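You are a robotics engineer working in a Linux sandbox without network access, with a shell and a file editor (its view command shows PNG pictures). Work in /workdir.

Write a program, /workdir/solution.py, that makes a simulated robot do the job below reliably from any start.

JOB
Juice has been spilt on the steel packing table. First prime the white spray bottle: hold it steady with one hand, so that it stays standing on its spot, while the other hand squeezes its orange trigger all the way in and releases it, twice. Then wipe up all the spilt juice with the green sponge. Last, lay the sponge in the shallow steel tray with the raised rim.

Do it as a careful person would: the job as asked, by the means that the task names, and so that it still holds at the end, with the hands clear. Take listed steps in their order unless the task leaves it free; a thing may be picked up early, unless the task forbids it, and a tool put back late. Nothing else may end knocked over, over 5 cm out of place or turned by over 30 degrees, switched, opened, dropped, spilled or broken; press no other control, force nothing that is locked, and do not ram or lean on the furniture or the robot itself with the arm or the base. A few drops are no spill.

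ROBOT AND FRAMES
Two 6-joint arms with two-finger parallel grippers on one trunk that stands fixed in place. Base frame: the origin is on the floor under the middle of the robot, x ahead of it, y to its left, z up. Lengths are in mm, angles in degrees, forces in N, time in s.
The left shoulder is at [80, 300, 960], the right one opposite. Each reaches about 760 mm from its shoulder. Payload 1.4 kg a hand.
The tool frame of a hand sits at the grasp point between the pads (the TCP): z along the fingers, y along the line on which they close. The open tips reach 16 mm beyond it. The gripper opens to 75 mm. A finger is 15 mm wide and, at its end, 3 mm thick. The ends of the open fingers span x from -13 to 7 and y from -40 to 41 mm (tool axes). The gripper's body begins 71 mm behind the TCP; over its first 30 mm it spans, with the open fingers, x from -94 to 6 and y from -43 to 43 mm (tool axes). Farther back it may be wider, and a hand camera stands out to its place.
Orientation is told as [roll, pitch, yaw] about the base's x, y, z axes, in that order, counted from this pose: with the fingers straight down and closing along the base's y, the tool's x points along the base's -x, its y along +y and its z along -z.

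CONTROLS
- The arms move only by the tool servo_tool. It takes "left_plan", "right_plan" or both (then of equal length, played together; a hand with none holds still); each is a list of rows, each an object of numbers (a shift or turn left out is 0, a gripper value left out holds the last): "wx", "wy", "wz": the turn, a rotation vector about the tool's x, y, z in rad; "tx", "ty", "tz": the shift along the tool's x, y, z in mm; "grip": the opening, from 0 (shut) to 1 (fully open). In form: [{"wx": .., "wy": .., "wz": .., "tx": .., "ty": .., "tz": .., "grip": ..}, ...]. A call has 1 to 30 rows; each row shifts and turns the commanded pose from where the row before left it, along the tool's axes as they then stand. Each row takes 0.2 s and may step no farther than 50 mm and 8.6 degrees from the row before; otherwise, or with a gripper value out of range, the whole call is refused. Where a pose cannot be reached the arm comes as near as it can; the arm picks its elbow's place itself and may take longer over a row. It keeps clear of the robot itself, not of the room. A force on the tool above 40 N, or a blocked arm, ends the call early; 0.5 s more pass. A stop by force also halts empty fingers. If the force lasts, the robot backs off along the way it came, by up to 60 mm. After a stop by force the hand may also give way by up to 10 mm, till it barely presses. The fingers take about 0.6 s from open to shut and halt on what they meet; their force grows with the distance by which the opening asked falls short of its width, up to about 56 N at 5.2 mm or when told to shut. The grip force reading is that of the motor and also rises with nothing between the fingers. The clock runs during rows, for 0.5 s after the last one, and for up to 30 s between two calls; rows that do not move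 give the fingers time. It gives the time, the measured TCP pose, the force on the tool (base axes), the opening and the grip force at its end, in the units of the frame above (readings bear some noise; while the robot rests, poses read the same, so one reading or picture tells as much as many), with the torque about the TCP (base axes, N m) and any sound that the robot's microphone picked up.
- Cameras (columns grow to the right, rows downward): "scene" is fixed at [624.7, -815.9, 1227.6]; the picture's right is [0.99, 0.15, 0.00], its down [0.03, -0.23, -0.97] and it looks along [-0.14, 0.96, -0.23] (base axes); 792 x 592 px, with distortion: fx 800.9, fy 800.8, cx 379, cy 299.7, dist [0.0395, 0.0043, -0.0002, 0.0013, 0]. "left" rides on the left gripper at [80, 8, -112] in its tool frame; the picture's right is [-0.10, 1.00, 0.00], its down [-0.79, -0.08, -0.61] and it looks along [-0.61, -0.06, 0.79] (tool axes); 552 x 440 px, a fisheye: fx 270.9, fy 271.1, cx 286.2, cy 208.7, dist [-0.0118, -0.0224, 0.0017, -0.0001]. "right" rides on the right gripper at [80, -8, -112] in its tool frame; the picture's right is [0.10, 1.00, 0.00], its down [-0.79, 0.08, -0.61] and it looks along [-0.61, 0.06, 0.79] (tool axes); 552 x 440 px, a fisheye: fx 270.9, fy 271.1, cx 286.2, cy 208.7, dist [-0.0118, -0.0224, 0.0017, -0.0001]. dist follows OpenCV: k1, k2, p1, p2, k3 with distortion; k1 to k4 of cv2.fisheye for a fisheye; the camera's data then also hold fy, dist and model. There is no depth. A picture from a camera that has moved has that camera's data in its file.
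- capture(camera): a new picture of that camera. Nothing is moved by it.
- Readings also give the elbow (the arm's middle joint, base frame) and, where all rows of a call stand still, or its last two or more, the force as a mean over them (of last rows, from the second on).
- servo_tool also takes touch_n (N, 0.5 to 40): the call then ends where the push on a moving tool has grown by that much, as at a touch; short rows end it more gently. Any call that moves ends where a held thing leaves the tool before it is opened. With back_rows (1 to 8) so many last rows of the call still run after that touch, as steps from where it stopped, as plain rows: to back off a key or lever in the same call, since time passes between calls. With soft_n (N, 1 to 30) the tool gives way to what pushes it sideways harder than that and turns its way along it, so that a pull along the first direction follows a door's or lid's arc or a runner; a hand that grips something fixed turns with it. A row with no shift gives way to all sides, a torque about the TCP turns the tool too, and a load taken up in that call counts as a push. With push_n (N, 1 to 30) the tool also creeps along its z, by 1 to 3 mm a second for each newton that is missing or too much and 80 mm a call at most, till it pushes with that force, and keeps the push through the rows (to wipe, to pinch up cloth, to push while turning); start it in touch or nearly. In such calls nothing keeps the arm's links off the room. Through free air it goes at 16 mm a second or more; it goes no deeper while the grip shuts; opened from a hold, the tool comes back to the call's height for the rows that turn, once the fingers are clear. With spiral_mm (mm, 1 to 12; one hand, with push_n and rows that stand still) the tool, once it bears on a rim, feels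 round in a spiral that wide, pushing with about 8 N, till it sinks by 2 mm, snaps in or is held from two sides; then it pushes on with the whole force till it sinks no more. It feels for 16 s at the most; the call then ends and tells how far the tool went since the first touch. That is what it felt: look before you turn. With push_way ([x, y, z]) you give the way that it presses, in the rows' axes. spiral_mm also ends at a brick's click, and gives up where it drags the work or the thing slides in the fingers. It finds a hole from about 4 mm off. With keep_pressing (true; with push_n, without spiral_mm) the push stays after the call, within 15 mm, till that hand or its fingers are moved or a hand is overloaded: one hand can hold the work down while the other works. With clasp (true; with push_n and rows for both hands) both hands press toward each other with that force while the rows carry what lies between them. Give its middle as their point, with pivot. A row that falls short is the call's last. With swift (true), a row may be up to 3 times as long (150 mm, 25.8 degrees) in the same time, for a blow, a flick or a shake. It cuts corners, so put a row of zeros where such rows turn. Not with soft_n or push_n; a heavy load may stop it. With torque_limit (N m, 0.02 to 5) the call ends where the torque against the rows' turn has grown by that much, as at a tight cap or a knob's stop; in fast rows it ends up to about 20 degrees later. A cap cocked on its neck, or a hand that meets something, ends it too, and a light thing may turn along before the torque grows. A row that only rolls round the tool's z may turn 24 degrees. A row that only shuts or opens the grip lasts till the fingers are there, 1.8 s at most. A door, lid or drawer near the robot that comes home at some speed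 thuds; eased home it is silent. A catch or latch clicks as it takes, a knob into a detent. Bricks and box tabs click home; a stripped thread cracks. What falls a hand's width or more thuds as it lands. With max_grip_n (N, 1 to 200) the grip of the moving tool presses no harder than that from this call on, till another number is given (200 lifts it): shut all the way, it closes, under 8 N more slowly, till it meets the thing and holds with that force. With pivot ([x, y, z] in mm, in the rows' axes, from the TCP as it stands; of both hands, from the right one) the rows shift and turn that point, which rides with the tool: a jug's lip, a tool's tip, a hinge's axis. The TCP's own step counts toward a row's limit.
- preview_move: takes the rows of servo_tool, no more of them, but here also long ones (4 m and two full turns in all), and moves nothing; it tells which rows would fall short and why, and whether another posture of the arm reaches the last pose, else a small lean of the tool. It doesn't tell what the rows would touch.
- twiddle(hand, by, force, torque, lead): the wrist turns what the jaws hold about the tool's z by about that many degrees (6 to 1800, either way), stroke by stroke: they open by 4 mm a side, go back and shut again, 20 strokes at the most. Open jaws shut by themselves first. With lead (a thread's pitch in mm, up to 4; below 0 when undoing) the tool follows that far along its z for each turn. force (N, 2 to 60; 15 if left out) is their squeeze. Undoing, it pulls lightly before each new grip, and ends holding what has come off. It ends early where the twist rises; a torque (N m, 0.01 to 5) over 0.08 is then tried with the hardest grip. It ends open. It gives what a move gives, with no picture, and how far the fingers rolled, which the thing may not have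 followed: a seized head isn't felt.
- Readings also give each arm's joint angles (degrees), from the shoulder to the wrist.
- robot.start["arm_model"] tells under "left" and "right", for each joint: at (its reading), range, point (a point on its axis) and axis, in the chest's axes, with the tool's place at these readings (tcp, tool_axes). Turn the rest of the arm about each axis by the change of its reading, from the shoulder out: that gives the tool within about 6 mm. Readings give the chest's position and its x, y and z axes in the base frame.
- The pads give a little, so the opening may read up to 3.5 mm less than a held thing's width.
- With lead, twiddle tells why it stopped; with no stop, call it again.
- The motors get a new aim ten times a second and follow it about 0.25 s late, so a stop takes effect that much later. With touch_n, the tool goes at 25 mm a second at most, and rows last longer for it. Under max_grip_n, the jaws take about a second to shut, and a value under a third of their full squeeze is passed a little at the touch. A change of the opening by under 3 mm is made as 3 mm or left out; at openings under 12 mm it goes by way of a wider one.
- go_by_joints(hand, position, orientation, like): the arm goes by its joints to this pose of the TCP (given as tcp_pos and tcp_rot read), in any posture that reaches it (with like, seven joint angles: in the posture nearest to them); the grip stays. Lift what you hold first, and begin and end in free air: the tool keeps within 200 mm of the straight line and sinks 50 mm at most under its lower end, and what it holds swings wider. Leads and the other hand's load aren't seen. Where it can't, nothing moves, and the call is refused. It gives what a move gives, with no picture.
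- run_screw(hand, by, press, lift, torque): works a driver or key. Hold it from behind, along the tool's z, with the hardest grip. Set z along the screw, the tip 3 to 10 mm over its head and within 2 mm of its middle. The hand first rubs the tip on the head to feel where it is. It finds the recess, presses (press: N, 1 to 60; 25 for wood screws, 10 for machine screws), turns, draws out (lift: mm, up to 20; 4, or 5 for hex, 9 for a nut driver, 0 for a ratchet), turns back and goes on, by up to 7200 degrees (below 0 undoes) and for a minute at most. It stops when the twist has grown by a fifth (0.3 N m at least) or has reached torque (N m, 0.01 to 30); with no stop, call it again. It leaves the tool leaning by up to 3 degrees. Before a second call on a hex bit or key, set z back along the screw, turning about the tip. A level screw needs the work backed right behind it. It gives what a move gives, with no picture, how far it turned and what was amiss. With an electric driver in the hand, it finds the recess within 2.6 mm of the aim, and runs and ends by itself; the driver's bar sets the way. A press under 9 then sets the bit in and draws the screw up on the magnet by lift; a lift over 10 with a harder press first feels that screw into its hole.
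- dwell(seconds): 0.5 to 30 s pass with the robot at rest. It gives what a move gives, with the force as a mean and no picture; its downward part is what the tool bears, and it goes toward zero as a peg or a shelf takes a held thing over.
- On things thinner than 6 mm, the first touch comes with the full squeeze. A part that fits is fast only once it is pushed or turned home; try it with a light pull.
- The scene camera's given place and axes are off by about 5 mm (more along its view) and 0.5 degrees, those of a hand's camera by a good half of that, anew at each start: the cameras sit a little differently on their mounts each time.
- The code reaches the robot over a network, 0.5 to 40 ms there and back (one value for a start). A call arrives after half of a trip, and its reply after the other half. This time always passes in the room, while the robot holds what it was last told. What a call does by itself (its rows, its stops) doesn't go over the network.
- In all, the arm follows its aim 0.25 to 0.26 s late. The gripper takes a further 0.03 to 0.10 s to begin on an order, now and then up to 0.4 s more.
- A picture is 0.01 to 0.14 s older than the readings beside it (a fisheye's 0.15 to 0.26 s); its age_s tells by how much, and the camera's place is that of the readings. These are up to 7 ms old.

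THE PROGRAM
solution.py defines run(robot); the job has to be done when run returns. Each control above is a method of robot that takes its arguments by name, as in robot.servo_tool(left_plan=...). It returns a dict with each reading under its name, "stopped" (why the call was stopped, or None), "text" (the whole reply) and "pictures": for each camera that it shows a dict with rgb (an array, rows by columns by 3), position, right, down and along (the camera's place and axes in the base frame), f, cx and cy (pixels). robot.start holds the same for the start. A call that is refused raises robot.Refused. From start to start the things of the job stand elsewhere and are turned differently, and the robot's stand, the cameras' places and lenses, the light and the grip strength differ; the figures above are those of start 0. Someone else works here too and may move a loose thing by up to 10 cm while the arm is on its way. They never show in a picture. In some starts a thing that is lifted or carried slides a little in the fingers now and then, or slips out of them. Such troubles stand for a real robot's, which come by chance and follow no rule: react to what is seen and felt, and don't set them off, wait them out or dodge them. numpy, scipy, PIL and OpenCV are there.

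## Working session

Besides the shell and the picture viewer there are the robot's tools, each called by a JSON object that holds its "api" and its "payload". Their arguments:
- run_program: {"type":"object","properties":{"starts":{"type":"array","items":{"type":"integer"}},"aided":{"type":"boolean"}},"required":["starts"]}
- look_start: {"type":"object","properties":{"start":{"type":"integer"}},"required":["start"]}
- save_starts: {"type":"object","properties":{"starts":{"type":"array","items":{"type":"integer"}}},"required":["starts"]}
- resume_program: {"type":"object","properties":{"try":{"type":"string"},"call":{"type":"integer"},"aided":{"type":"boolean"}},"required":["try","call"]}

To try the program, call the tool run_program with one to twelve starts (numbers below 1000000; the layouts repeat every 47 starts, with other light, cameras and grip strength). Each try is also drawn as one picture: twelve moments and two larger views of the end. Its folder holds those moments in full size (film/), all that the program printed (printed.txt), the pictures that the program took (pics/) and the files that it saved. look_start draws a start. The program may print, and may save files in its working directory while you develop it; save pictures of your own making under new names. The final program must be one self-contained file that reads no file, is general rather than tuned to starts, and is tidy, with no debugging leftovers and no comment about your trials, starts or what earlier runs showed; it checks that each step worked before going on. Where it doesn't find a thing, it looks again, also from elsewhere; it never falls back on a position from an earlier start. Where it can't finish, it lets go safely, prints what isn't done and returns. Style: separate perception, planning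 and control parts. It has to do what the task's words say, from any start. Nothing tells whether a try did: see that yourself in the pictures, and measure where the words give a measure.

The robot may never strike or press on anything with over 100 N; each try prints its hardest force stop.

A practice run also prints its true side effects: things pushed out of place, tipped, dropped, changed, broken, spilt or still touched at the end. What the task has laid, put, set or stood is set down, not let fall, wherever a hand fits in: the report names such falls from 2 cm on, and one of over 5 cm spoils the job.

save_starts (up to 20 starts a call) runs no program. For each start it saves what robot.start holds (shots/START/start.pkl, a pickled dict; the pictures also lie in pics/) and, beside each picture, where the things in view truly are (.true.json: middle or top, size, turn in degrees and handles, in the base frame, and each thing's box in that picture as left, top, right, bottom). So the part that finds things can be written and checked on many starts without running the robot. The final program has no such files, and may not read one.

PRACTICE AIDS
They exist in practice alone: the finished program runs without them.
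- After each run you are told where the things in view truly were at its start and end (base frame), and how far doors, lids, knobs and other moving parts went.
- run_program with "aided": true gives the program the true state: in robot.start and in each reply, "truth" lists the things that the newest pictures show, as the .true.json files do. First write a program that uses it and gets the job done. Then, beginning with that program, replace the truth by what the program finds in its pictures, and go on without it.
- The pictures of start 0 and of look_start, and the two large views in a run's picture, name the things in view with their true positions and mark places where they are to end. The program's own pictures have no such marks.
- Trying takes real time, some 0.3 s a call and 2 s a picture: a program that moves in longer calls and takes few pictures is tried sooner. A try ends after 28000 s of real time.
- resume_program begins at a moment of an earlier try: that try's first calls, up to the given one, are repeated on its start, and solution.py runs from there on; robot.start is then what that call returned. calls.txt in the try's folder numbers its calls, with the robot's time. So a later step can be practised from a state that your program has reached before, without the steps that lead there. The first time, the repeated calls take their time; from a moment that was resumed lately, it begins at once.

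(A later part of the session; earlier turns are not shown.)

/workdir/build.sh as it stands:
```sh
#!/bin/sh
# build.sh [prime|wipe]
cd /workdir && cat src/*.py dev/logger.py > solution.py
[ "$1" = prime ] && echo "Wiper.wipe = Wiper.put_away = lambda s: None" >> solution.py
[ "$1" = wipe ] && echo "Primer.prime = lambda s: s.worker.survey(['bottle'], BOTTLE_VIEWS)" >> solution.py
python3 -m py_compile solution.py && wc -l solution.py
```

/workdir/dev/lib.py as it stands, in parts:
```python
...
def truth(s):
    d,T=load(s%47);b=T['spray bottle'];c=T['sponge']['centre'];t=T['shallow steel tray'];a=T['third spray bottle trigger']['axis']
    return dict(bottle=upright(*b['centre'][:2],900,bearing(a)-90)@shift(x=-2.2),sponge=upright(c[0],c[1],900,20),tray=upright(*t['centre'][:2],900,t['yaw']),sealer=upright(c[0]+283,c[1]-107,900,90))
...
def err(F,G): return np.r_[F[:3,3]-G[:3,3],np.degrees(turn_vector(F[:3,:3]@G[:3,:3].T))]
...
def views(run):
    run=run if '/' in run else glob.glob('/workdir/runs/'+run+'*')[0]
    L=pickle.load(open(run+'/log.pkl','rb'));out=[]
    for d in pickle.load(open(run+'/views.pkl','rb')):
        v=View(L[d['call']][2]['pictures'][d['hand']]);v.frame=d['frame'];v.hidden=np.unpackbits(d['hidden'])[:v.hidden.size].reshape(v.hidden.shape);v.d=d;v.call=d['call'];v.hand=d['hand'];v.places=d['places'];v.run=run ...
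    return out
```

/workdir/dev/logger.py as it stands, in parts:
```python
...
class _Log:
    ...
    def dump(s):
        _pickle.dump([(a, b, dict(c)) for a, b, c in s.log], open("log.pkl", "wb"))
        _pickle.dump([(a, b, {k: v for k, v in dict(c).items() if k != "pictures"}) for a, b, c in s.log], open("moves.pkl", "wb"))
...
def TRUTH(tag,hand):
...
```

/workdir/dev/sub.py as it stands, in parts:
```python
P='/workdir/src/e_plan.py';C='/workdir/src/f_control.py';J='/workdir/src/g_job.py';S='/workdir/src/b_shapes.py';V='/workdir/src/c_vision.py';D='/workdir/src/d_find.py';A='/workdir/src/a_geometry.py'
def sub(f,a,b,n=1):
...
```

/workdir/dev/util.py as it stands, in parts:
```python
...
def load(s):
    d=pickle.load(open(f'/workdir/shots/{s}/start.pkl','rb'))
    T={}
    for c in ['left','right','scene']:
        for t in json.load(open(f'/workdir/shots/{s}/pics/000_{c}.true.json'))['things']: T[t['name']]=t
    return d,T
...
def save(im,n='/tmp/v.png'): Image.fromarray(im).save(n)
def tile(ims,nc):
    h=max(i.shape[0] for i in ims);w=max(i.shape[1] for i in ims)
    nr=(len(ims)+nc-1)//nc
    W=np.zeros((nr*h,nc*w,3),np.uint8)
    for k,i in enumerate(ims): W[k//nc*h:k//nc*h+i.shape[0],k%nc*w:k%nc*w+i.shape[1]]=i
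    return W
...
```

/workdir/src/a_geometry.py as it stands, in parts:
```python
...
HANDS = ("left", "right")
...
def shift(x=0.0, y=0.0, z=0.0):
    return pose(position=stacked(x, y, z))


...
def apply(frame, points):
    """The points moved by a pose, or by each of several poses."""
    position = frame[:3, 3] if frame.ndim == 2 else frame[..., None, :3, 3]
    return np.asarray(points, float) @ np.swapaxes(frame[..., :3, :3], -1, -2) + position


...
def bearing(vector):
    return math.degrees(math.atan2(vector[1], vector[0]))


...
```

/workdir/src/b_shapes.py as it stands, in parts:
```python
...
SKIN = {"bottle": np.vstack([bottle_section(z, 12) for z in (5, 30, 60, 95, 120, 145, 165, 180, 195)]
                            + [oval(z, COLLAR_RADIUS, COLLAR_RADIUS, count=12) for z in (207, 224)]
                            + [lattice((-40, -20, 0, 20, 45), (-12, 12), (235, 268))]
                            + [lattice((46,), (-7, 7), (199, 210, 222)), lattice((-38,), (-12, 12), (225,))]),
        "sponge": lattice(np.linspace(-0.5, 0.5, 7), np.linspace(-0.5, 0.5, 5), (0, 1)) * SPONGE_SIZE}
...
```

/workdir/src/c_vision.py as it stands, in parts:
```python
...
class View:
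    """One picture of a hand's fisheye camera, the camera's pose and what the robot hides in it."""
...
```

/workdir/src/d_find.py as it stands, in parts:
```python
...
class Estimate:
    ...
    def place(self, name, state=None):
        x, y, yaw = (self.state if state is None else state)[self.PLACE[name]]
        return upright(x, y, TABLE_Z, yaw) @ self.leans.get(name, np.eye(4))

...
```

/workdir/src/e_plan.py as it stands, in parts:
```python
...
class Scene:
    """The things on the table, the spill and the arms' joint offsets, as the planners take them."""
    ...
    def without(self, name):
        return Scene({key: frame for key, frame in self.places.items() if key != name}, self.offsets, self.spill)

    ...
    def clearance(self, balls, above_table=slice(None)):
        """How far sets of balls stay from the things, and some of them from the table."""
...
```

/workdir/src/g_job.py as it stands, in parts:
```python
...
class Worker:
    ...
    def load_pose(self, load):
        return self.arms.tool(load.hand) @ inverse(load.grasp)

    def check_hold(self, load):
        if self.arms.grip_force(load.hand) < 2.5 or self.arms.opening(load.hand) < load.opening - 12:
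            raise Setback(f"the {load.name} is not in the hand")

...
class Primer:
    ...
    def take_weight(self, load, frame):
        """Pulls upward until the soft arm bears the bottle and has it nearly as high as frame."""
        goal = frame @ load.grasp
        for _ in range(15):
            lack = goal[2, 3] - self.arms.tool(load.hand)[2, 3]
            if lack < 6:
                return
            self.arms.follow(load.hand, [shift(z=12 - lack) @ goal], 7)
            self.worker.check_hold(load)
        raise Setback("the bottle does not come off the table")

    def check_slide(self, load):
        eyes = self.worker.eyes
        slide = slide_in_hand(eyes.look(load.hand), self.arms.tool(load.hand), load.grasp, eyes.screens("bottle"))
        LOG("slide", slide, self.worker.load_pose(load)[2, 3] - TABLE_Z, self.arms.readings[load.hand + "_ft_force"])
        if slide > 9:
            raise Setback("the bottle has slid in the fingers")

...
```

View /tmp/v.png

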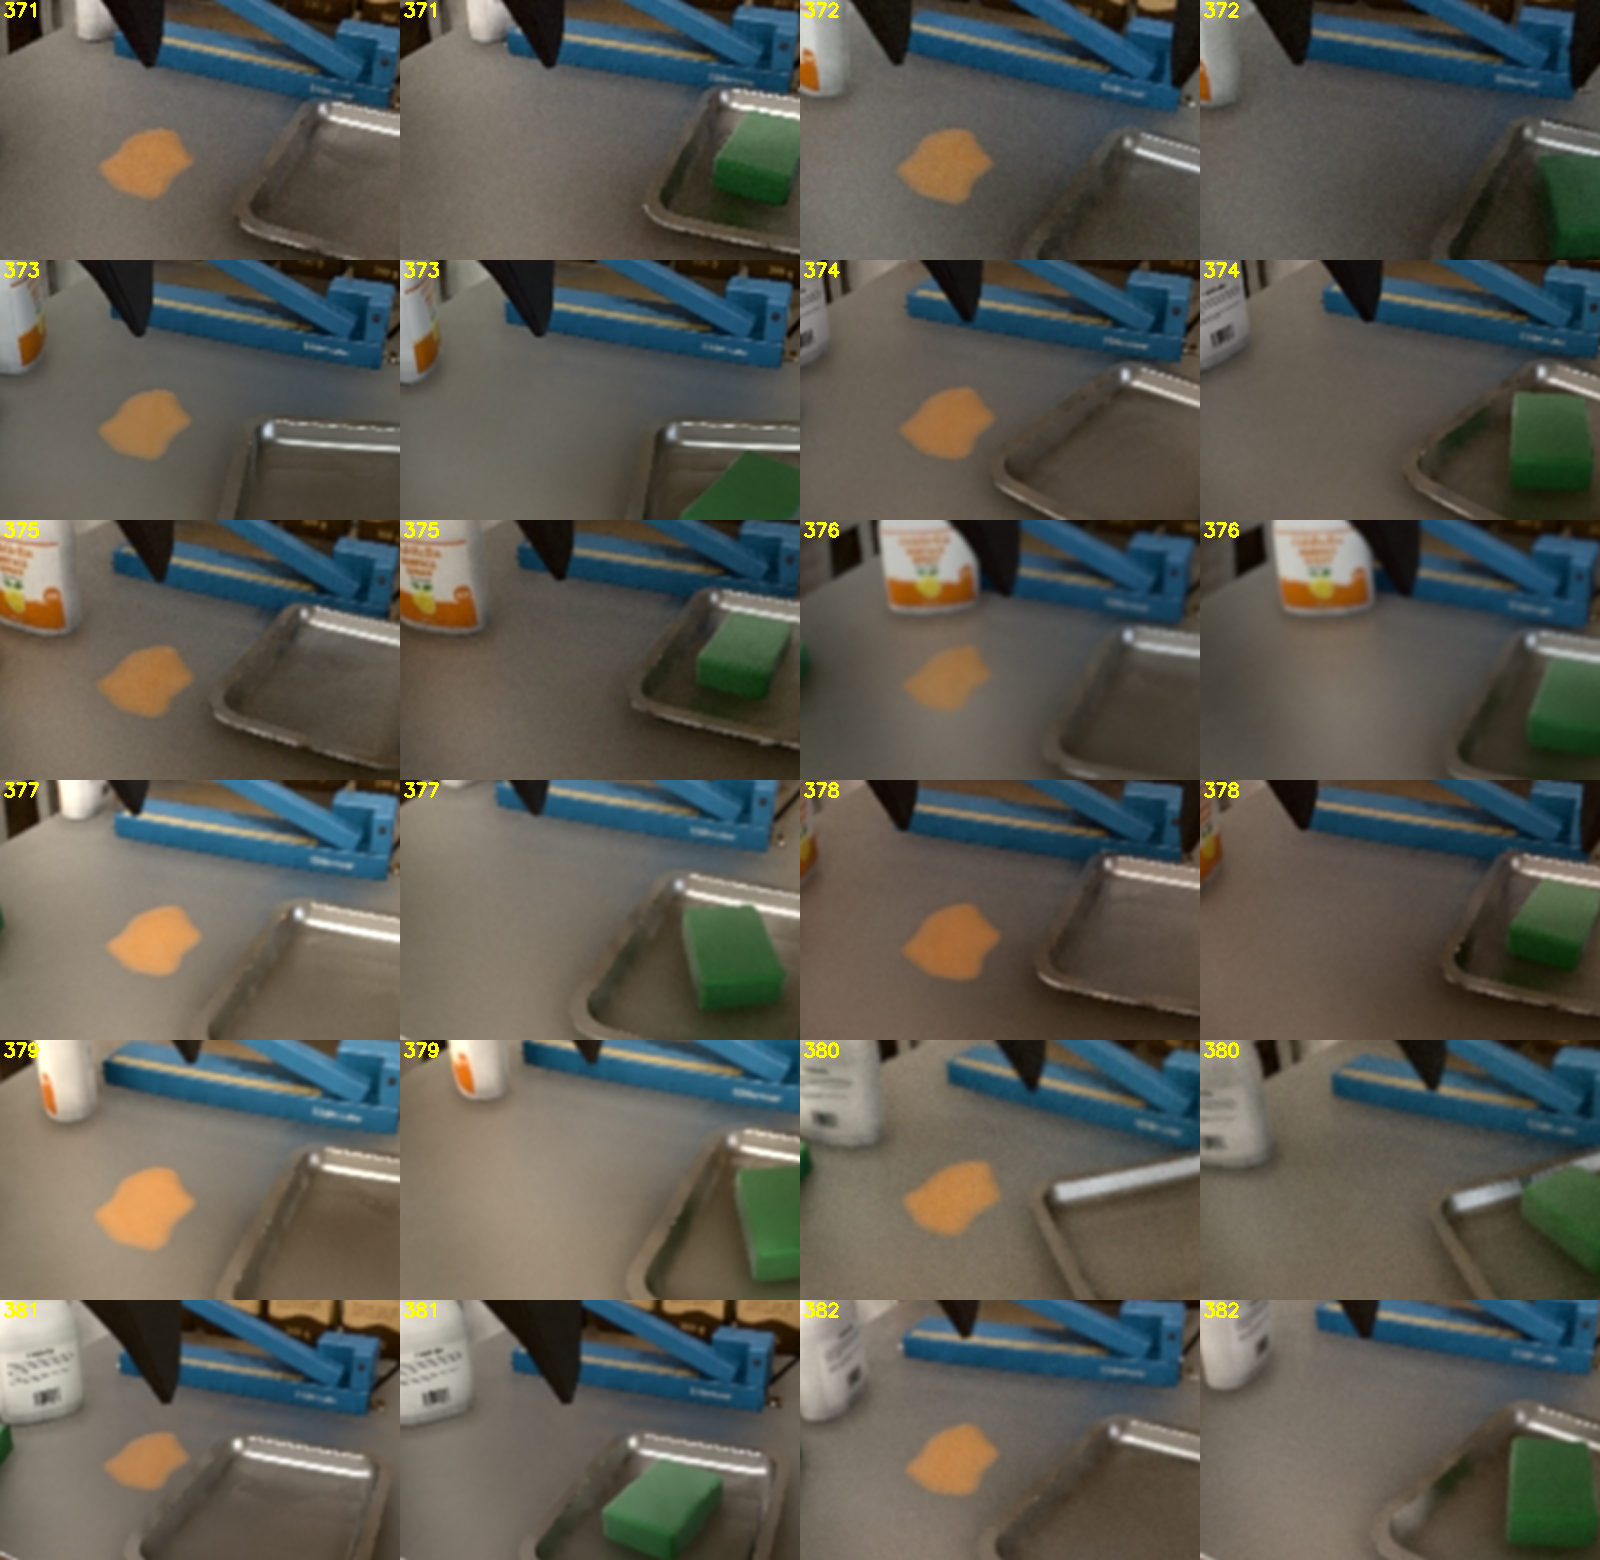

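View /workdir/runs/035_start371/film.png

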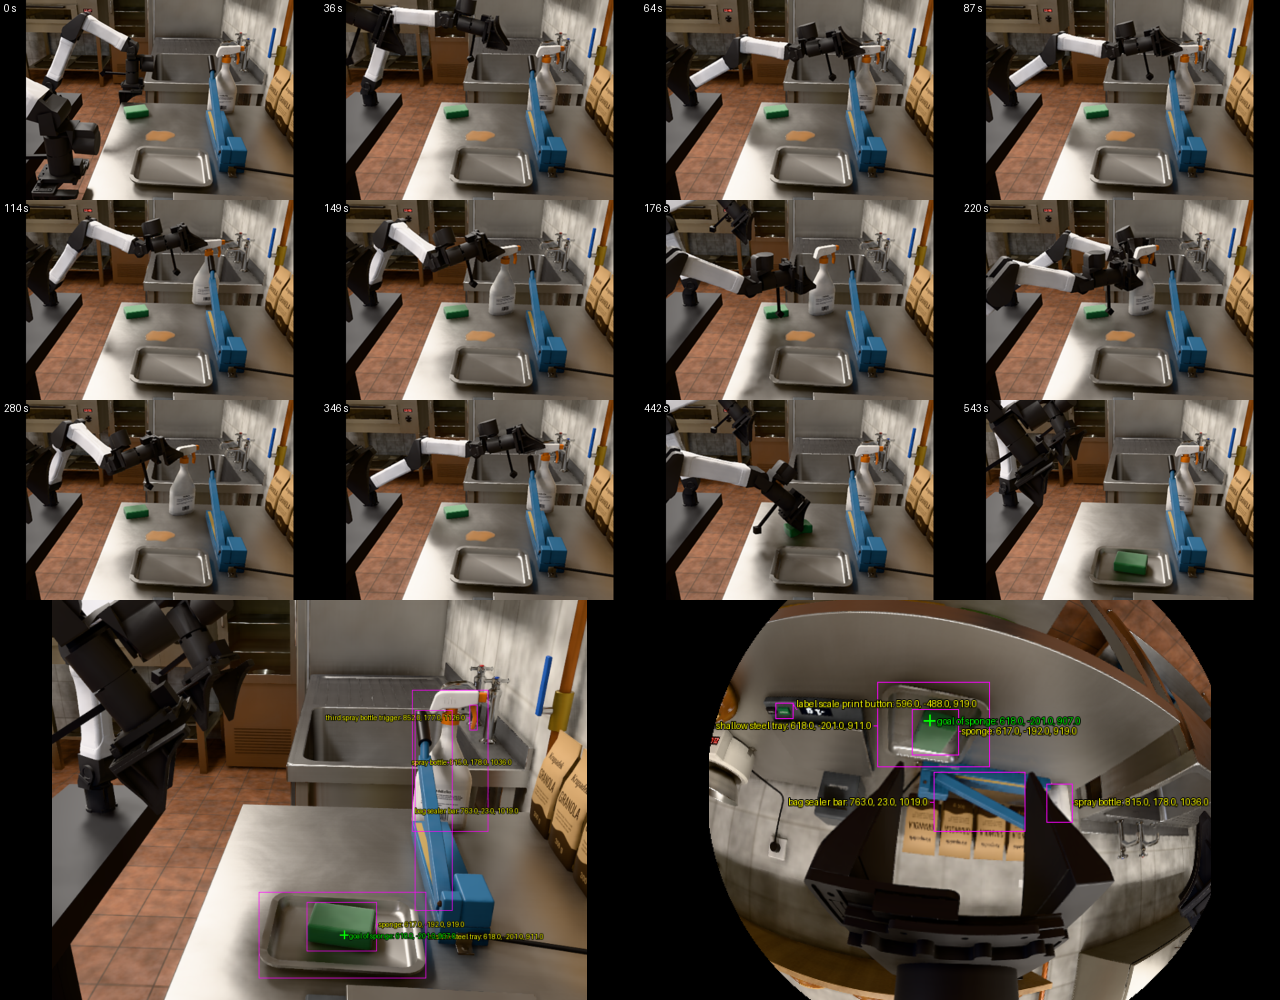

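```bash
cd /workdir && cat > solution.py <<'E'
def run(robot):
    for thing in robot.capture(camera="scene")["truth"]:
        if thing["name"] == "spray bottle":
            print(thing)
E
```

```text
(no output)
```

{"api": "resume_program", "payload": {"try": "035_start371", "call": 367, "aided": true}}

```text
start 371: the program ran to its end; ended at 543 s after 1 calls; force stops 0; side effects: none; picture: runs/036_start371/film.png
truly, at the start (base frame, mm): spray bottle middle [821.0, 183.0, 1035.0], turned 179.0 degrees; third spray bottle trigger middle [857.0, 182.0, 1125.0], turned to -0.0 degrees (shut 0.0, open 20.0); sponge middle [480.0, 130.0, 915.0]; shallow steel tray middle [618.0, -201.0, 911.0], turned -2.0 degrees; label scale print button middle [596.0, -488.0, 919.0], slid to -0.0 (shut 0.0, open 3.0); label scale tare button middle [596.0, -522.0, 919.0], slid to -0.0 (shut 0.0, open 3.0); label scale middle [706.0, -430.0, 909.0], turned -90.0 degrees; label scale pan middle [730.0, -430.0, 929.0], slid to 0.2 (shut 0.0, open 9.0)
truly, at the end (base frame, mm): spray bottle middle [815.0, 178.0, 1036.0], turned 170.0 degrees; third spray bottle trigger middle [852.0, 177.0, 1126.0], turned to -0.0 degrees (shut 0.0, open 20.0); sponge middle [617.0, -192.0, 919.0]; shallow steel tray middle [618.0, -201.0, 911.0], turned -2.0 degrees; bag sealer bar middle [763.0, 23.0, 1019.0], turned to 22.0 degrees (shut 0.0, open 22.0); label scale print button middle [596.0, -488.0, 919.0], slid to -0.0 (shut 0.0, open 3.0)
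truly, parts that move: third spray bottle trigger turns from 0 (shut) to 20 (open) degrees: -0 at the start, -0 to 20 on the way, -0 at the end; label scale print button slides from 0 (shut) to 3 (open) mm: -0 at the start, -0 to -0 on the way, -0 at the end; label scale tare button slides from 0 (shut) to 3 (open) mm: -0 at the start, -0 to -0 on the way, -0 at the end; label scale pan slides from 0 (shut) to 9 (open) mm: 0.2 at the start, 0.2 to 0.2 on the way, 0.2 at the end; bag sealer bar turns from 0 (shut) to 22 (open) degrees: 22 at the start, 22 to 22 on the way, 22 at the end; stopcock turns from 90 (shut) to 0 (open) degrees: 0 at the start, 0 to 0 on the way, 0 at the end
{'name': 'spray bottle', 'centre': [815.0, 178.0, 1036.0], 'size': [111.0, 58.0, 270.0], 'yaw': 170.0, 'tilt': 4, 'foot_top_z': [899.0, 1173.0]}
```

```bash
cd /workdir && cp old/solution_final_035.py solution.py && cmp solution.py runs/035_start382/solution.py && echo restored
```

```text
restored
```

View /workdir/runs/035_start377/film.png

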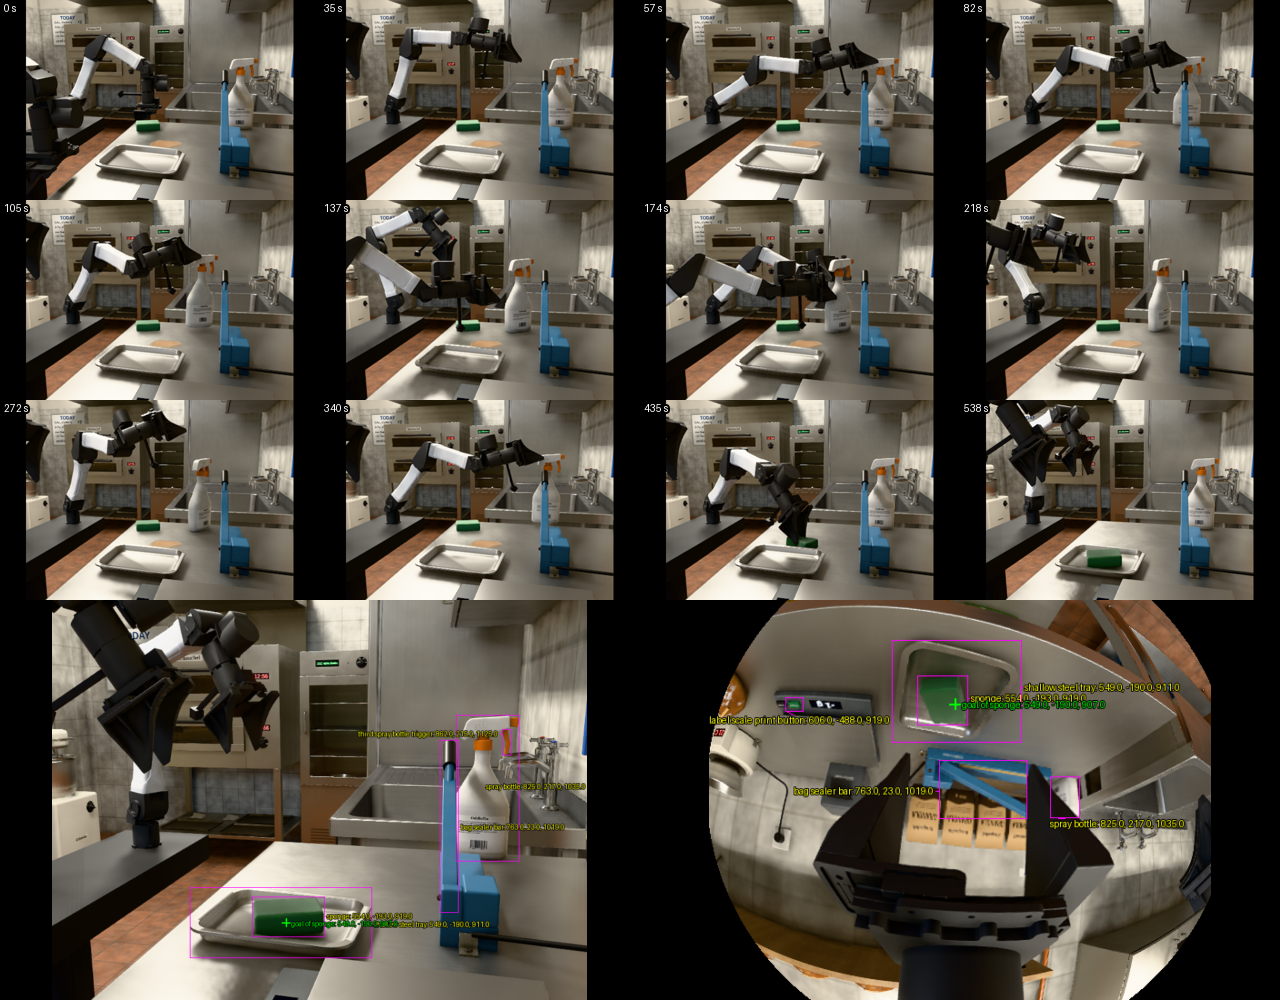

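```bash
cd /workdir && sed -n '/bag sealer beside/,/^$/p' src/b_shapes.py && sed -n '/Points on the surfaces/,/^$/p' src/b_shapes.py && cat dev/t40.py | head -14; cd dev; export OMP_NUM_THREADS=1 OPENBLAS_NUM_THREADS=1; cat > t61.py <<'E'
from lib import *
def LOG(*a): pass
for s in (1,12,15,22,39,41,42,30,26,33,34,24):
    T=truth(s);sc=Scene(dict(T),{h:np.zeros(6) for h in HANDS},np.zeros((0,3)))
    cl=lambda F: sc.without('bottle').clearance((apply(F[None],SKIN['bottle']),0),slice(0))[0]
    b=T['bottle'];print(s,b[:2,3],round(bearing(b[:3,0])),'clear %.1f'%cl(b),[ (d,round(float(cl(shift(*d)@b)))) for d in ((8,8),(0,8),(-8,8),(0,14),(10,10),(-8,-8))])
E
python3 t61.py
```

```text
# The bag sealer beside the bottle; its x axis runs from the hinge to the raised handle.
SEALER = [
    block("blue", (-221, -56, 0), (105, 12, 31)),
    block("blue", (-221, -56, 31), (-151, -9, 74.5)),
    block("blue", (-221, -12, 31), (-204, 12, 74.5)),
    slab("blue", [(-174, 31), (104, 143.5), (95, 162), (-181, 52)], 11.3),
    rounded(slab("dark", [(113, 179), (185, 209), (180, 220), (107, 188.5)], 4.6), 6),
]

# Points on the surfaces of the things that are carried.
SKIN = {"bottle": np.vstack([bottle_section(z, 12) for z in (5, 30, 60, 95, 120, 145, 165, 180, 195)]
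                            + [oval(z, COLLAR_RADIUS, COLLAR_RADIUS, count=12) for z in (207, 224)]
                            + [lattice((-40, -20, 0, 20, 45), (-12, 12), (235, 268))]
                            + [lattice((46,), (-7, 7), (199, 210, 222)), lattice((-38,), (-12, 12), (225,))]),
        "sponge": lattice(np.linspace(-0.5, 0.5, 7), np.linspace(-0.5, 0.5, 5), (0, 1)) * SPONGE_SIZE}

from lib import *
def desc(T): z=T[:3,2];return 'az%d dip%d r%d z%d'%(round(bearing(z)),round(-np.degrees(np.arcsin(z[2]))),round(np.degrees(abs(np.arcsin(T[2,1])))),T[2,3])
def scene_of(v): return Scene(v.places,{h:v.d['state'][Estimate.OFFSETS[h]] for h in HANDS},v.d['spill'])
if __name__=='__main__':
  for run,s,idx in (('026_start324',324,(4,-1)),('026_start330',330,(4,6))):
    V=views(run);G=truth(s)
    for i in idx:
        sc=scene_of(V[i]);print(run,i,{n:err(sc.places[n],G[n])[[0,1,5]] for n in('bottle','sealer')},np.degrees(sc.offsets['left']))
        for name,S in(('est',sc),('true',Scene(G,sc.offsets,sc.spill))):
            start=S.places['bottle']
            pool=some(hold_grasps(), hold_grasps().tool[:, 2, 3] > NECK_HEIGHT - 8)
            c=approach_cost(S,'left',start,pool);o=np.argsort(c)[:5]
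            print(name,'thing',S.thing_cost('bottle',start[None]),S.without('bottle').clearance((apply(start[None], SKIN['bottle']), 0), slice(0)))
            for k in o:
1 [818.8 215.7] 8 clear 11.2 [((8, 8), 19), ((0, 8), 11), ((-8, 8), 6), ((0, 14), 14), ((10, 10), 21), ((-8, -8), 8)]
12 [705.  203.9] -23 clear 3.6 [((8, 8), 10), ((0, 8), 9), ((-8, 8), 8), ((0, 14), 13), ((10, 10), 12), ((-8, -8), 2)]
15 [822.2 189.4] -169 clear 2.7 [((8, 8), 11), ((0, 8), 3), ((-8, 8), 0), ((0, 14), 3), ((10, 10), 13), ((-8, -8), 0)]
22 [816.9 214.2] 21 clear 9.4 [((8, 8), 20), ((0, 8), 14), ((-8, 8), 7), ((0, 14), 14), ((10, 10), 22), ((-8, -8), 2)]
39 [790.8 265.4] -10 clear 3.5 [((8, 8), 11), ((0, 8), 8), ((-8, 8), 2), ((0, 14), 11), ((10, 10), 12), ((-8, -8), 0)]
41 [714. 261.] 153 clear 4.2 [((8, 8), 7), ((0, 8), 9), ((-8, 8), 13), ((0, 14), 12), ((10, 10), 6), ((-8, -8), 10)]
42 [818.8 183. ] -1 clear 10.2 [((8, 8), 17), ((0, 8), 9), ((-8, 8), 4), ((0, 14), 11), ((10, 10), 19), ((-8, -8), 8)]
30 [748.6 114.1] -107 clear 19.2 [((8, 8), 11), ((0, 8), 19), ((-8, 8), 27), ((0, 14), 19), ((10, 10), 9), ((-8, -8), 27)]
26 [752.5 166.9] 76 clear 30.9 [((8, 8), 25), ((0, 8), 33), ((-8, 8), 40), ((0, 14), 33), ((10, 10), 23), ((-8, -8), 38)]
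33 [726.6 171.5] -136 clear 40.8 [((8, 8), 33), ((0, 8), 40), ((-8, 8), 48), ((0, 14), 40), ((10, 10), 30), ((-8, -8), 49)]
34 [706.  140.8] 89 clear 16.3 [((8, 8), 8), ((0, 8), 16), ((-8, 8), 24), ((0, 14), 16), ((10, 10), 6), ((-8, -8), 24)]
24 [696.7 176.2] 54 clear 22.6 [((8, 8), 17), ((0, 8), 24), ((-8, 8), 32), ((0, 14), 27), ((10, 10), 17), ((-8, -8), 31)]
```

```bash
cd /workdir && python3 - <<'E'
p='src/g_job.py';s=open(p).read()
a='''            worker.check_hold(load)
            if lift:
                self.check_slide(load)
'''
b='''            worker.check_hold(load)
            TRUTH("way %s est %s sealer %s" % tuple(np.round(np.r_[f[:3, 3], bearing(f[:3, 0])], 1) for f in (frame, worker.load_pose(load), self.estimate.place("sealer"))), "scene") if frame is way[-1] or frame is way[0] else None
            if lift:
                self.check_slide(load)
'''
assert a in s
open(p,'w').write(s.replace(a,b))
E
./build.sh prime
```

```text
2095 solution.py
```

{"api": "run_program", "payload": {"starts": [371,344], "aided": true}}

```text
start 371: the program ran to its end; ended at 135 s after 37 calls; force stops 0; side effects: none; picture: runs/037_start371/film.png
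truly, at the start (base frame, mm): spray bottle middle [821.0, 183.0, 1035.0], turned 179.0 degrees; third spray bottle trigger middle [857.0, 182.0, 1125.0], turned to -0.0 degrees (shut 0.0, open 20.0); sponge middle [480.0, 130.0, 915.0]; shallow steel tray middle [618.0, -201.0, 911.0], turned -2.0 degrees; label scale print button middle [596.0, -488.0, 919.0], slid to -0.0 (shut 0.0, open 3.0); label scale tare button middle [596.0, -522.0, 919.0], slid to -0.0 (shut 0.0, open 3.0); label scale middle [706.0, -430.0, 909.0], turned -90.0 degrees; label scale pan middle [730.0, -430.0, 929.0], slid to 0.2 (shut 0.0, open 9.0)
truly, at the end (base frame, mm): spray bottle middle [821.0, 183.0, 1035.0], turned 179.0 degrees; third spray bottle trigger middle [857.0, 182.0, 1125.0], turned to -0.0 degrees (shut 0.0, open 20.0); sponge middle [480.0, 130.0, 915.0]; shallow steel tray middle [618.0, -201.0, 911.0], turned -2.0 degrees; bag sealer bar middle [763.0, 23.0, 1019.0], turned to 22.0 degrees (shut 0.0, open 22.0); stopcock middle [1023.0, 320.0, 1140.0], turned to 0.0 degrees (shut 90.0, open 0.0); granola pouch middle [1029.0, 170.0, 995.0], turned -90.0 degrees; granola pouch middle [1029.0, 55.0, 995.0], turned -90.0 degrees
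truly, parts that move: third spray bottle trigger turns from 0 (shut) to 20 (open) degrees: -0 at the start, -0 to -0 on the way, -0 at the end; label scale print button slides from 0 (shut) to 3 (open) mm: -0 at the start, -0 to -0 on the way, -0 at the end; label scale tare button slides from 0 (shut) to 3 (open) mm: -0 at the start, -0 to -0 on the way, -0 at the end; label scale pan slides from 0 (shut) to 9 (open) mm: 0.2 at the start, 0.2 to 0.2 on the way, 0.2 at the end; bag sealer bar turns from 0 (shut) to 22 (open) degrees: 22 at the start, 22 to 22 on the way, 22 at the end; stopcock turns from 90 (shut) to 0 (open) degrees: 0 at the start, 0 to 0 on the way, 0 at the end
priming the bottle: no way was found for both hands to get at the bottle
priming the bottle: no way was found for both hands to get at the bottle
priming the bottle: no way was found for both hands to get at the bottle
priming the bottle: no way was found for both hands to get at the bottle
priming the bottle: no way was found for both hands to get at the bottle
priming the bottle: no way was found for both hands to get at the bottle
Not done: priming the bottle, wiping up the juice, laying the sponge in the tray
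cpu 92.1 calls 38

start 344: the program ran to its end; ended at 461 s after 310 calls; force stops 0; side effects: table spray tipped; table spray was pushed out of place; picture: runs/037_start344/film.png
truly, at the start (base frame, mm): spray bottle middle [820.0, 189.0, 1035.0], turned 11.0 degrees; third spray bottle trigger middle [784.0, 182.0, 1125.0], turned to -0.0 degrees (shut 0.0, open 20.0); sponge middle [480.0, 130.0, 915.0]; shallow steel tray middle [612.0, -196.0, 911.0], turned 87.0 degrees; label scale print button middle [601.0, -488.0, 919.0], slid to -0.0 (shut 0.0, open 3.0); label scale tare button middle [601.0, -522.0, 919.0], slid to -0.0 (shut 0.0, open 3.0); label scale middle [711.0, -430.0, 909.0], turned -90.0 degrees
truly, at the end (base frame, mm): spray bottle middle [533.0, 27.0, 927.0], turned -41.0 degrees; third spray bottle trigger middle [447.0, -18.0, 925.0], turned to -0.0 degrees (shut 0.0, open 20.0); sponge middle [480.0, 130.0, 915.0]; shallow steel tray middle [612.0, -196.0, 911.0], turned 87.0 degrees; label scale print button middle [601.0, -488.0, 919.0], slid to -0.0 (shut 0.0, open 3.0)
truly, parts that move: third spray bottle trigger turns from 0 (shut) to 20 (open) degrees: -0 at the start, -0 to 20 on the way, -0 at the end; label scale print button slides from 0 (shut) to 3 (open) mm: -0 at the start, -0 to -0 on the way, -0 at the end; label scale tare button slides from 0 (shut) to 3 (open) mm: -0 at the start, -0 to -0 on the way, -0 at the end; bag sealer bar turns from 0 (shut) to 22 (open) degrees: 22 at the start, 22 to 22 on the way, 22 at the end; stopcock turns from 90 (shut) to 0 (open) degrees: 0 at the start, 0 to 0 on the way, 0 at the end
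The two hands cannot both get at the bottle as it stands; for the priming it is moved by 161 mm and turned by 45 degrees.
priming the bottle: the bottle has slid in the fingers
leaving the bottle on its spot: the bottle has moved
leaving the bottle on its spot: the bottle is not in the hand
leaving the bottle on its spot: not found: bottle
leaving the bottle on its spot: not found: bottle
leaving the bottle on its spot: not found: bottle
leaving the bottle on its spot: not found: bottle
Not done: leaving the bottle on its spot
cpu 146.3 calls 311
```

```bash
cd /workdir && for r in runs/037*; do echo $r; grep -E "TRUTH|carry|astray|SETBACK|plan|stop" $r/log.txt | cut -c1-230; done
```

```text
runs/037_start344
12 29s plan 3.06 left az-180 dip12 r0 z256 | az-97 dip-24 r0 z203
12 29s carry left az175 dip-20 r0 z252 [-140.   -80.   -44.8]
48 79s TRUTH way [ 819.9  184.3  917.  -172.6] est [ 818.9  186.9  912.6 -172.4] sealer [760.2  16.8 900.   89.6] [ 821.  190. 1039.] yaw 8.0 tilt 1 foot 903.0 trig -0.0
87 133s TRUTH way [686.8 103.7 917.  146.6] est [685.7 105.3 915.3 146.6] sealer [759.7  16.3 900.   89.6] [ 685.  115. 1038.] yaw -33.0 tilt 4 foot 900.0 trig -0.0
88 133s SETBACK priming the bottle the bottle has slid in the fingers
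90 140s TRUTH lowered bottle [ 684.  115. 1037.] yaw -33.0 tilt 3 foot 899.0 trig -0.0
97 151s plan 2.9 left az-180 dip12 r0 z256 | az-90 dip-16 r0 z202
153 215s servo stop right stopped in row 1 (right hand): the held thing left the tool; the commanded pose is now the measured one []
156 217s TRUTH squeezed [ 678.  119. 1035.] yaw -34.0 tilt 0 foot 900.0 trig 20.0
169 230s servo stop right stopped in row 1 (right hand): the held thing left the tool; the commanded pose is now the measured one []
172 232s TRUTH squeezed [ 678.  118. 1035.] yaw -34.0 tilt 0 foot 900.0 trig 20.0
180 244s TRUTH lowered bottle [ 678.  118. 1035.] yaw -34.0 tilt 0 foot 900.0 trig -0.0
187 254s astray 154.77 46.06
187 254s carry left az165 dip-20 r0 z252 [144.5  73.   53.8]
212 282s SETBACK leaving the bottle on its spot the bottle has moved
220 299s astray 157.32 60.83
220 299s carry left az165 dip-16 r0 z252 [145.   77.4  68.5]
253 335s TRUTH way [677.8 104.3 917.  126.8] est [680.  107.2 916.  127.1] sealer [761.4  18.7 900.   89.6] [ 681.  110. 1045.] yaw -63.0 tilt 1 foot 909.0 trig -0.0
257 340s servo stop left stopped in row 3 (left hand): the held thing left the tool; the commanded pose is now the measured one []
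257 340s SETBACK leaving the bottle on its spot the bottle is not in the hand
259 344s TRUTH lowered bottle [533.  27. 927.] yaw -41.0 tilt 91 foot 895.0 trig -0.0
274 375s SETBACK leaving the bottle on its spot not found: bottle
286 404s SETBACK leaving the bottle on its spot not found: bottle
298 432s SETBACK leaving the bottle on its spot not found: bottle
310 460s SETBACK leaving the bottle on its spot not found: bottle
runs/037_start371
12 29s SETBACK priming the bottle no way was found for both hands to get at the bottle
17 52s SETBACK priming the bottle no way was found for both hands to get at the bottle
22 73s SETBACK priming the bottle no way was found for both hands to get at the bottle
27 93s SETBACK priming the bottle no way was found for both hands to get at the bottle
32 114s SETBACK priming the bottle no way was found for both hands to get at the bottle
37 135s SETBACK priming the bottle no way was found for both hands to get at the bottle
```

```bash
cd /workdir && cp old/solution_final_035.py solution.py && ls runs/037_start344 runs/037_start371 && sed -n '/^187 254s astray/,/^259/p' runs/037_start344/log.txt | cut -c1-170; grep -E "slide" runs/037_start344/log.txt | head -20 | cut -c1-100; head -20 runs/037_start371/log.txt | cut -c1-150
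```

```text
runs/037_start344:
calls.txt
film
film.png
log.pkl
log.txt
moves.pkl
pics
printed.txt
solution.py
views.pkl

runs/037_start371:
calls.txt
film
film.png
log.pkl
log.txt
moves.pkl
pics
printed.txt
solution.py
views.pkl
187 254s astray 154.77 46.06
187 254s carry left az165 dip-20 r0 z252 [144.5  73.   53.8]
190 263s track bottle 0.79 174 [ 0.5  1.8  1.8 -0.  -0.   0.2]
192 265s track bottle 0.75 163 [-4.3  2.8 -1.6  0.  -0.   0.3]
194 266s track bottle 0.72 190 [-7.3  2.7 -1.8 -0.  -0.  -0.3]
196 268s track bottle 0.7 238 [-6.9  3.6 -3.5 -0.   0.   1.2]
199 271s track bottle 0.71 252 [-4.7  1.2 -2.8 -0.   0.   0.4]
203 274s track bottle 0.72 226 [-2.3  1.  -1.5 -0.1  0.  -0.6]
205 276s track bottle 0.78 223 [-0.1 -0.5 -0.6 -0.1  0.  -0.2]
208 278s track bottle 0.75 219 [-0.2 -1.   0.1 -0.1  0.1 -0. ]
211 282s hold 24.8 23.8 43.6
212 282s track bottle 0.4 227 [-5.6 -3.8 -0.2 -0.   0.   3.1]
212 282s find bottle [0.62]
212 282s SETBACK leaving the bottle on its spot the bottle has moved
218 294s track sealer 0.68 221 [-0.1  1.8  5.8 -0.1 -0.  -2.1]
218 294s track sealer 0.73 255 [-1.4 -1.3  0.  -0.1 -0.1  1.2]
218 294s find bottle [0.89, 0.82]
220 299s find bottle [0.72]
220 299s astray 157.32 60.83
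220 299s carry left az165 dip-16 r0 z252 [145.   77.4  68.5]
223 306s track bottle 0.75 176 [ 0.5  3.3  0.1  0.  -0.1  0.6]
225 309s track bottle 0.8 176 [-5.7 -0.8 -1.5 -0.1  0.2  0.9]
227 310s track bottle 0.81 236 [-3.6  4.2 -3.8 -0.   0.1  0.4]
231 314s track bottle 0.78 256 [-2.4 -1.8  0.1  0.  -0.   0.3]
236 319s track bottle 0.73 236 [-0.3  0.8 -1.8  0.   0.   0. ]
238 320s track bottle 0.77 220 [-0.6 -0.3 -1.  -0.   0.1 -0.6]
240 322s track bottle 0.76 219 [-1.4 -0.3 -1.2 -0.1  0.2 -0.7]
242 324s hold 24.8 23.8 43.2
243 324s track bottle 0.5 176 [-2.3 -3.3 -0.8  0.1 -0.1 -4.9]
253 335s TRUTH way [677.8 104.3 917.  126.8] est [680.  107.2 916.  127.1] sealer [761.4  18.7 900.   89.6] [ 681.  110. 1045.] yaw -63.0 tilt 1 foot 909.0 trig -0.0
254 335s slide 3.0 15.56 [14.8, 1.0, -6.4]
256 338s slide -0.31 19.41 [8.0, -0.2, -7.0]
257 340s servo stop left stopped in row 3 (left hand): the held thing left the tool; the commanded pose is now the measured one []
257 340s SETBACK leaving the bottle on its spot the bottle is not in the hand
259 344s TRUTH lowered bottle [533.  27. 927.] yaw -41.0 tilt 91 foot 895.0 trig -0.0
49 79s slide 0.0 12.17 [6.6, -2.3, -7.8]
52 84s slide 0.0 17.16 [18.8, -2.9, -5.9]
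54 87s slide -0.22 16.45 [5.6, 0.0, -7.0]
56 90s slide -0.07 16.57 [2.4, -0.8, -8.4]
58 93s slide -0.21 19.31 [17.0, -1.6, -5.3]
60 96s slide 0.87 19.28 [9.6, -1.9, -6.7]
62 100s slide -0.62 22.0 [8.9, -1.2, -6.8]
64 102s slide 0.14 24.61 [8.1, 0.2, -6.7]
66 106s slide -0.55 21.66 [11.1, -1.2, -6.3]
69 111s slide 1.0 24.19 [0.5, -0.4, -7.5]
72 115s slide 1.69 25.4 [-7.8, 0.1, -9.6]
74 116s slide 3.06 24.83 [-1.5, 0.8, -6.8]
77 119s slide 7.31 20.29 [9.6, 0.4, -7.9]
79 122s slide 6.88 21.02 [1.0, 0.7, -7.3]
81 125s slide 7.69 18.21 [-7.1, 1.8, -9.5]
85 130s slide 6.53 17.31 [4.9, -0.2, -7.5]
88 133s slide 9.54 15.38 [-1.5, 0.9, -9.7]
254 335s slide 3.0 15.56 [14.8, 1.0, -6.4]
256 338s slide -0.31 19.41 [8.0, -0.2, -7.0]
6 9s find sealer [0.83, 0.81]
6 9s find sponge [1.0, 1.0]
6 9s tray 0.39371496 [ 614.1 -198. ] 176.0
6 9s spill 1296 [532. -54. 900.] [628.  10. 900.]
10 20s track sealer 0.71 273 [ 1.9  8.2 -0.  -0.1 -0.  -1.5]
10 20s track sealer 0.83 275 [-3.7  0.1  2.7 -0.1 -0.1  1. ]
10 20s find bottle [0.8, 0.42]
12 29s find bottle [0.47]
12 29s SETBACK priming the bottle no way was found for both hands to get at the bottle
15 44s track sealer 0.73 270 [ 0.8  0.9  2.3 -0.2 -0.  -1.6]
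15 44s track sealer 0.84 273 [-2.3 -1.2  0.8 -0.1 -0.1  1.1]
15 44s find bottle [0.7, 0.14]
17 52s find bottle [0.37]
17 52s SETBACK priming the bottle no way was found for both hands to get at the bottle
20 65s track sealer 0.73 270 [ 1.4 -0.2  1.3 -0.2 -0.  -1.4]
20 65s track sealer 0.84 274 [-1.7 -0.9  0.4 -0.1 -0.1  1.1]
20 65s find bottle [0.79, 0.42]
22 73s find bottle [0.36]
22 73s SETBACK priming the bottle no way was found for both hands to get at the bottle
25 86s track sealer 0.75 271 [ 1.7 -1.2  3.7 -0.3 -0.  -1.5]
```

```bash
cd /workdir/dev && export OMP_NUM_THREADS=1 OPENBLAS_NUM_THREADS=1 && cat pos.py && python3 pos.py 037_start344 l 236 259 | cut -c1-200
```

```text
from lib import *
run=glob.glob('/workdir/runs/'+sys.argv[1]+'*')[0];L=pickle.load(open(run+'/moves.pkl','rb'));h={'l':'left','r':'right'}[sys.argv[2]];last=L[0][2]
for i,(n,k,r) in enumerate(L):
    if n=='servo_tool' and int(sys.argv[3])<=i<=int(sys.argv[4]) and (h+'_plan' in k or len(sys.argv)>5):
        T=rd(last,h);A=T.copy()
        for w in k.get(h+'_plan',[]): T=T@pose(turn([w['wx'],w['wy'],w['wz']]),(w['tx'],w['ty'],w['tz']))
        print(i,'ask',err(T,A)[:3].round().astype(int),np.array(r[h+'_tcp_pos']).round().astype(int),np.degrees(rq(r,h)),'sp',int(solve(h,rd(r,h))[1]),'F',np.round(r[h+'_ft_force']).astype(int),r[h+'_width'],r[h+'_finger_force'],'STOP' if r['stopped'] else '')
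    if 'time_s' in r:last=r
237 ask [  7 -11   2] [ 643  144 1166] [  0.4  42.1  72.6 -61.6  33.2  30.1] sp 66 F [-6  1  0] 74.8 0.0 
239 ask [  6 -11   3] [ 648  134 1170] [  1.7  42.5  70.2 -57.3  34.2  27.8] sp 61 F [-5  1 -1] 74.8 0.0 
241 ask [0 0 0] [ 650  134 1170] [  1.7  42.6  69.7 -57.   34.2  27.8] sp 60 F [-7  1 -1] 36.8 0.1 
242 ask [0 0 0] [ 652  135 1171] [  1.7  42.7  69.7 -57.   34.9  26.7] sp 60 F [-3  0 -1] 23.8 43.2 
244 ask [-6  0 25] [ 654  136 1172] [  1.7  42.6  68.8 -54.8  35.2  26.3] sp 58 F [-2  1 -4] 23.8 42.9 
245 ask [-4 -1 11] [ 652  133 1174] [  1.7  42.6  67.3 -52.4  33.6  26.8] sp 55 F [ 2  1 -3] 23.8 43.2 
246 ask [ 0  2 15] [ 652  133 1175] [  1.7  42.6  67.2 -52.4  33.7  27. ] sp 55 F [ 2  1 -4] 23.8 43.0 
247 ask [ 0  1 13] [ 652  133 1175] [  1.7  42.6  67.2 -52.4  33.8  27. ] sp 55 F [-1  0 -5] 23.8 43.1 
248 ask [ 0  1 13] [ 652  133 1176] [  1.7  42.6  67.2 -52.5  34.   27.1] sp 55 F [ 3  2 -5] 23.8 43.1 
249 ask [-1  1 13] [ 652  133 1177] [  1.7  42.5  67.2 -52.5  34.   27.2] sp 55 F [ 1  1 -7] 23.8 42.9 
250 ask [ 0  1 13] [ 654  134 1180] [  1.7  42.5  67.2 -53.1  35.   27. ] sp 55 F [ 2  0 -9] 23.8 42.6 
251 ask [-1 -1 10] [ 654  134 1184] [  1.8  42.4  66.6 -52.9  35.   26.9] sp 53 F [  1   1 -10] 23.8 43.0 
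252 ask [-1  4 -1] [ 654  137 1186] [  1.5  42.3  66.6 -53.3  34.9  26.4] sp 54 F [15  1 -6] 23.8 43.1 
255 ask [-1 12  1] [ 652  148 1191] [  0.3  42.3  66.7 -55.4  34.3  28.5] sp 54 F [ 8  0 -7] 23.8 43.1 
257 ask [ 5 15 -7] [ 635  166 1255] [ -1.5  40.9  62.  -63.   35.1  30.6] sp 45 F [-12  -2  -2] 0.0 41.2 STOP
258 ask [   3   -2 -102] [ 638  166 1159] [ -1.5  45.5  76.2 -81.7  35.1  30.7] sp 75 F [0 0 2] 0.0 42.2 
```

```bash
cd /workdir/dev && export OMP_NUM_THREADS=1 OPENBLAS_NUM_THREADS=1 && mkdir -p keep && cat > keep.py <<'E'
"""store the hand pictures of a run in small files, so that they outlast a restart"""
from lib import *
import os
for run in sorted(sum([glob.glob('/workdir/runs/'+a+'*') for a in sys.argv[1:]],[])):
    if not os.path.exists(run+'/log.pkl'): continue
    L=pickle.load(open(run+'/log.pkl','rb'));P={}
    for d in pickle.load(open(run+'/views.pkl','rb')):
        p=dict(L[d['call']][2]['pictures'][d['hand']]);p['rgb']=cv2.imencode('.png',p['rgb'])[1];P[d['call']]=p
    K=sorted(P)
    for i in range(0,len(K),60): pickle.dump({k:P[k] for k in K[i:i+60]},open(run+'/kept%d.pkl'%i,'wb'))
E
python3 keep.py 037 && python3 - <<'E'
s=open('lib.py').read()
s=s.replace("L=pickle.load(open(run+'/log.pkl','rb'));out=[]","L={k:dict(p,rgb=cv2.imdecode(p['rgb'],1)) for f in glob.glob(run+'/kept*.pkl') for k,p in pickle.load(open(f,'rb')).items()};out=[]").replace("View(L[d['call']][2]['pictures'][d['hand']])","View(L[d['call']])")
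open('lib.py','w').write(s)
E
cat > t62.py <<'E'
from lib import *
V={v.call:v for v in views('037_start344')}
ims=[]
for c in (49,77,88,208,212,240,243,256):
    im=cv2.resize(V[c].rgb[::-1,::-1][70:350,130:400],None,fx=1.45,fy=1.45,interpolation=cv2.INTER_CUBIC);cv2.putText(im,str(c),(3,16),0,.6,(255,255,0),2);ims.append(im)
save(tile(ims,4))
G=truth(371)
for v in views('037_start371')[3:]: print(v.call,v.hand,{n:err(v.places[n],G[n])[[0,1,5]] for n in('bottle','sealer') if n in v.places},np.degrees(v.d['state'][:6]))
E
python3 t62.py
```

```text
10 right {'sealer': array([-0. , -4.7,  0.6])} [-1.1  1.1 -0.   0.5 -3.1 -0.9]
12 left {'bottle': array([ 8.9,  6.1, -0.9]), 'sealer': array([-0.5, -1.9,  0.3])} [-1.   1.1 -0.   0.7 -3.1 -0.8]
14 left {'bottle': array([ 9. ,  6.2, -0.9]), 'sealer': array([-0.3, -1.9,  0.3])} [-1.   1.   0.   0.6 -3.1 -0.9]
15 right {'bottle': array([ 8.8,  6.2, -0.8]), 'sealer': array([-0.3, -1.9,  0.3])} [-1.   1.   0.   0.6 -3.1 -0.9]
17 left {'bottle': array([19.5, 12.8, -1.8]), 'sealer': array([-1. , -2. ,  0.2])} [-0.9  1.   0.1  0.6 -3.1 -0.8]
19 left {'bottle': array([19.6, 12.9, -1.8]), 'sealer': array([-0.9, -2. ,  0.2])} [-0.9  0.9  0.2  0.5 -3.  -0.8]
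20 right {'bottle': array([19.3, 12.9, -1.8]), 'sealer': array([-1. , -1.9,  0.2])} [-0.9  0.9  0.2  0.5 -3.  -0.8]
22 left {'bottle': array([15.4, 10. , -1.5]), 'sealer': array([-1.1, -2.1,  0.1])} [-0.8  0.9  0.2  0.5 -3.1 -0.9]
24 left {'bottle': array([15.4,  9.9, -1.5]), 'sealer': array([-1.1, -2.2,  0.1])} [-0.8  0.9  0.3  0.5 -3.1 -0.9]
25 right {'bottle': array([15.3, 10. , -1.4]), 'sealer': array([-1.1, -2.2,  0.1])} [-0.8  0.9  0.3  0.5 -3.1 -0.9]
27 left {'bottle': array([13.6,  8.5, -1.3]), 'sealer': array([-1.1, -2.3,  0.1])} [-0.8  0.8  0.4  0.4 -3.1 -0.9]
29 left {'bottle': array([13.6,  8.5, -1.3]), 'sealer': array([-1.1, -2.3,  0.1])} [-0.8  0.8  0.4  0.4 -3.  -0.9]
30 right {'bottle': array([13.5,  8.4, -1.2]), 'sealer': array([-1.1, -2.3,  0.1])} [-0.8  0.8  0.4  0.4 -3.  -0.9]
32 left {'bottle': array([12.5,  7.6, -1.2]), 'sealer': array([-1.1, -2.4,  0.1])} [-0.8  0.8  0.5  0.4 -3.1 -0.9]
34 left {'bottle': array([12.6,  7.6, -1.2]), 'sealer': array([-1.1, -2.4,  0.1])} [-0.7  0.7  0.5  0.3 -3.  -0.9]
35 right {'bottle': array([12.6,  7.6, -1.2]), 'sealer': array([-1.1, -2.4,  0.1])} [-0.7  0.8  0.5  0.3 -3.  -0.9]
37 left {'bottle': array([12. ,  6.9, -1.1]), 'sealer': array([-1.1, -2.6,  0. ])} [-0.7  0.8  0.5  0.4 -3.  -0.9]
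```

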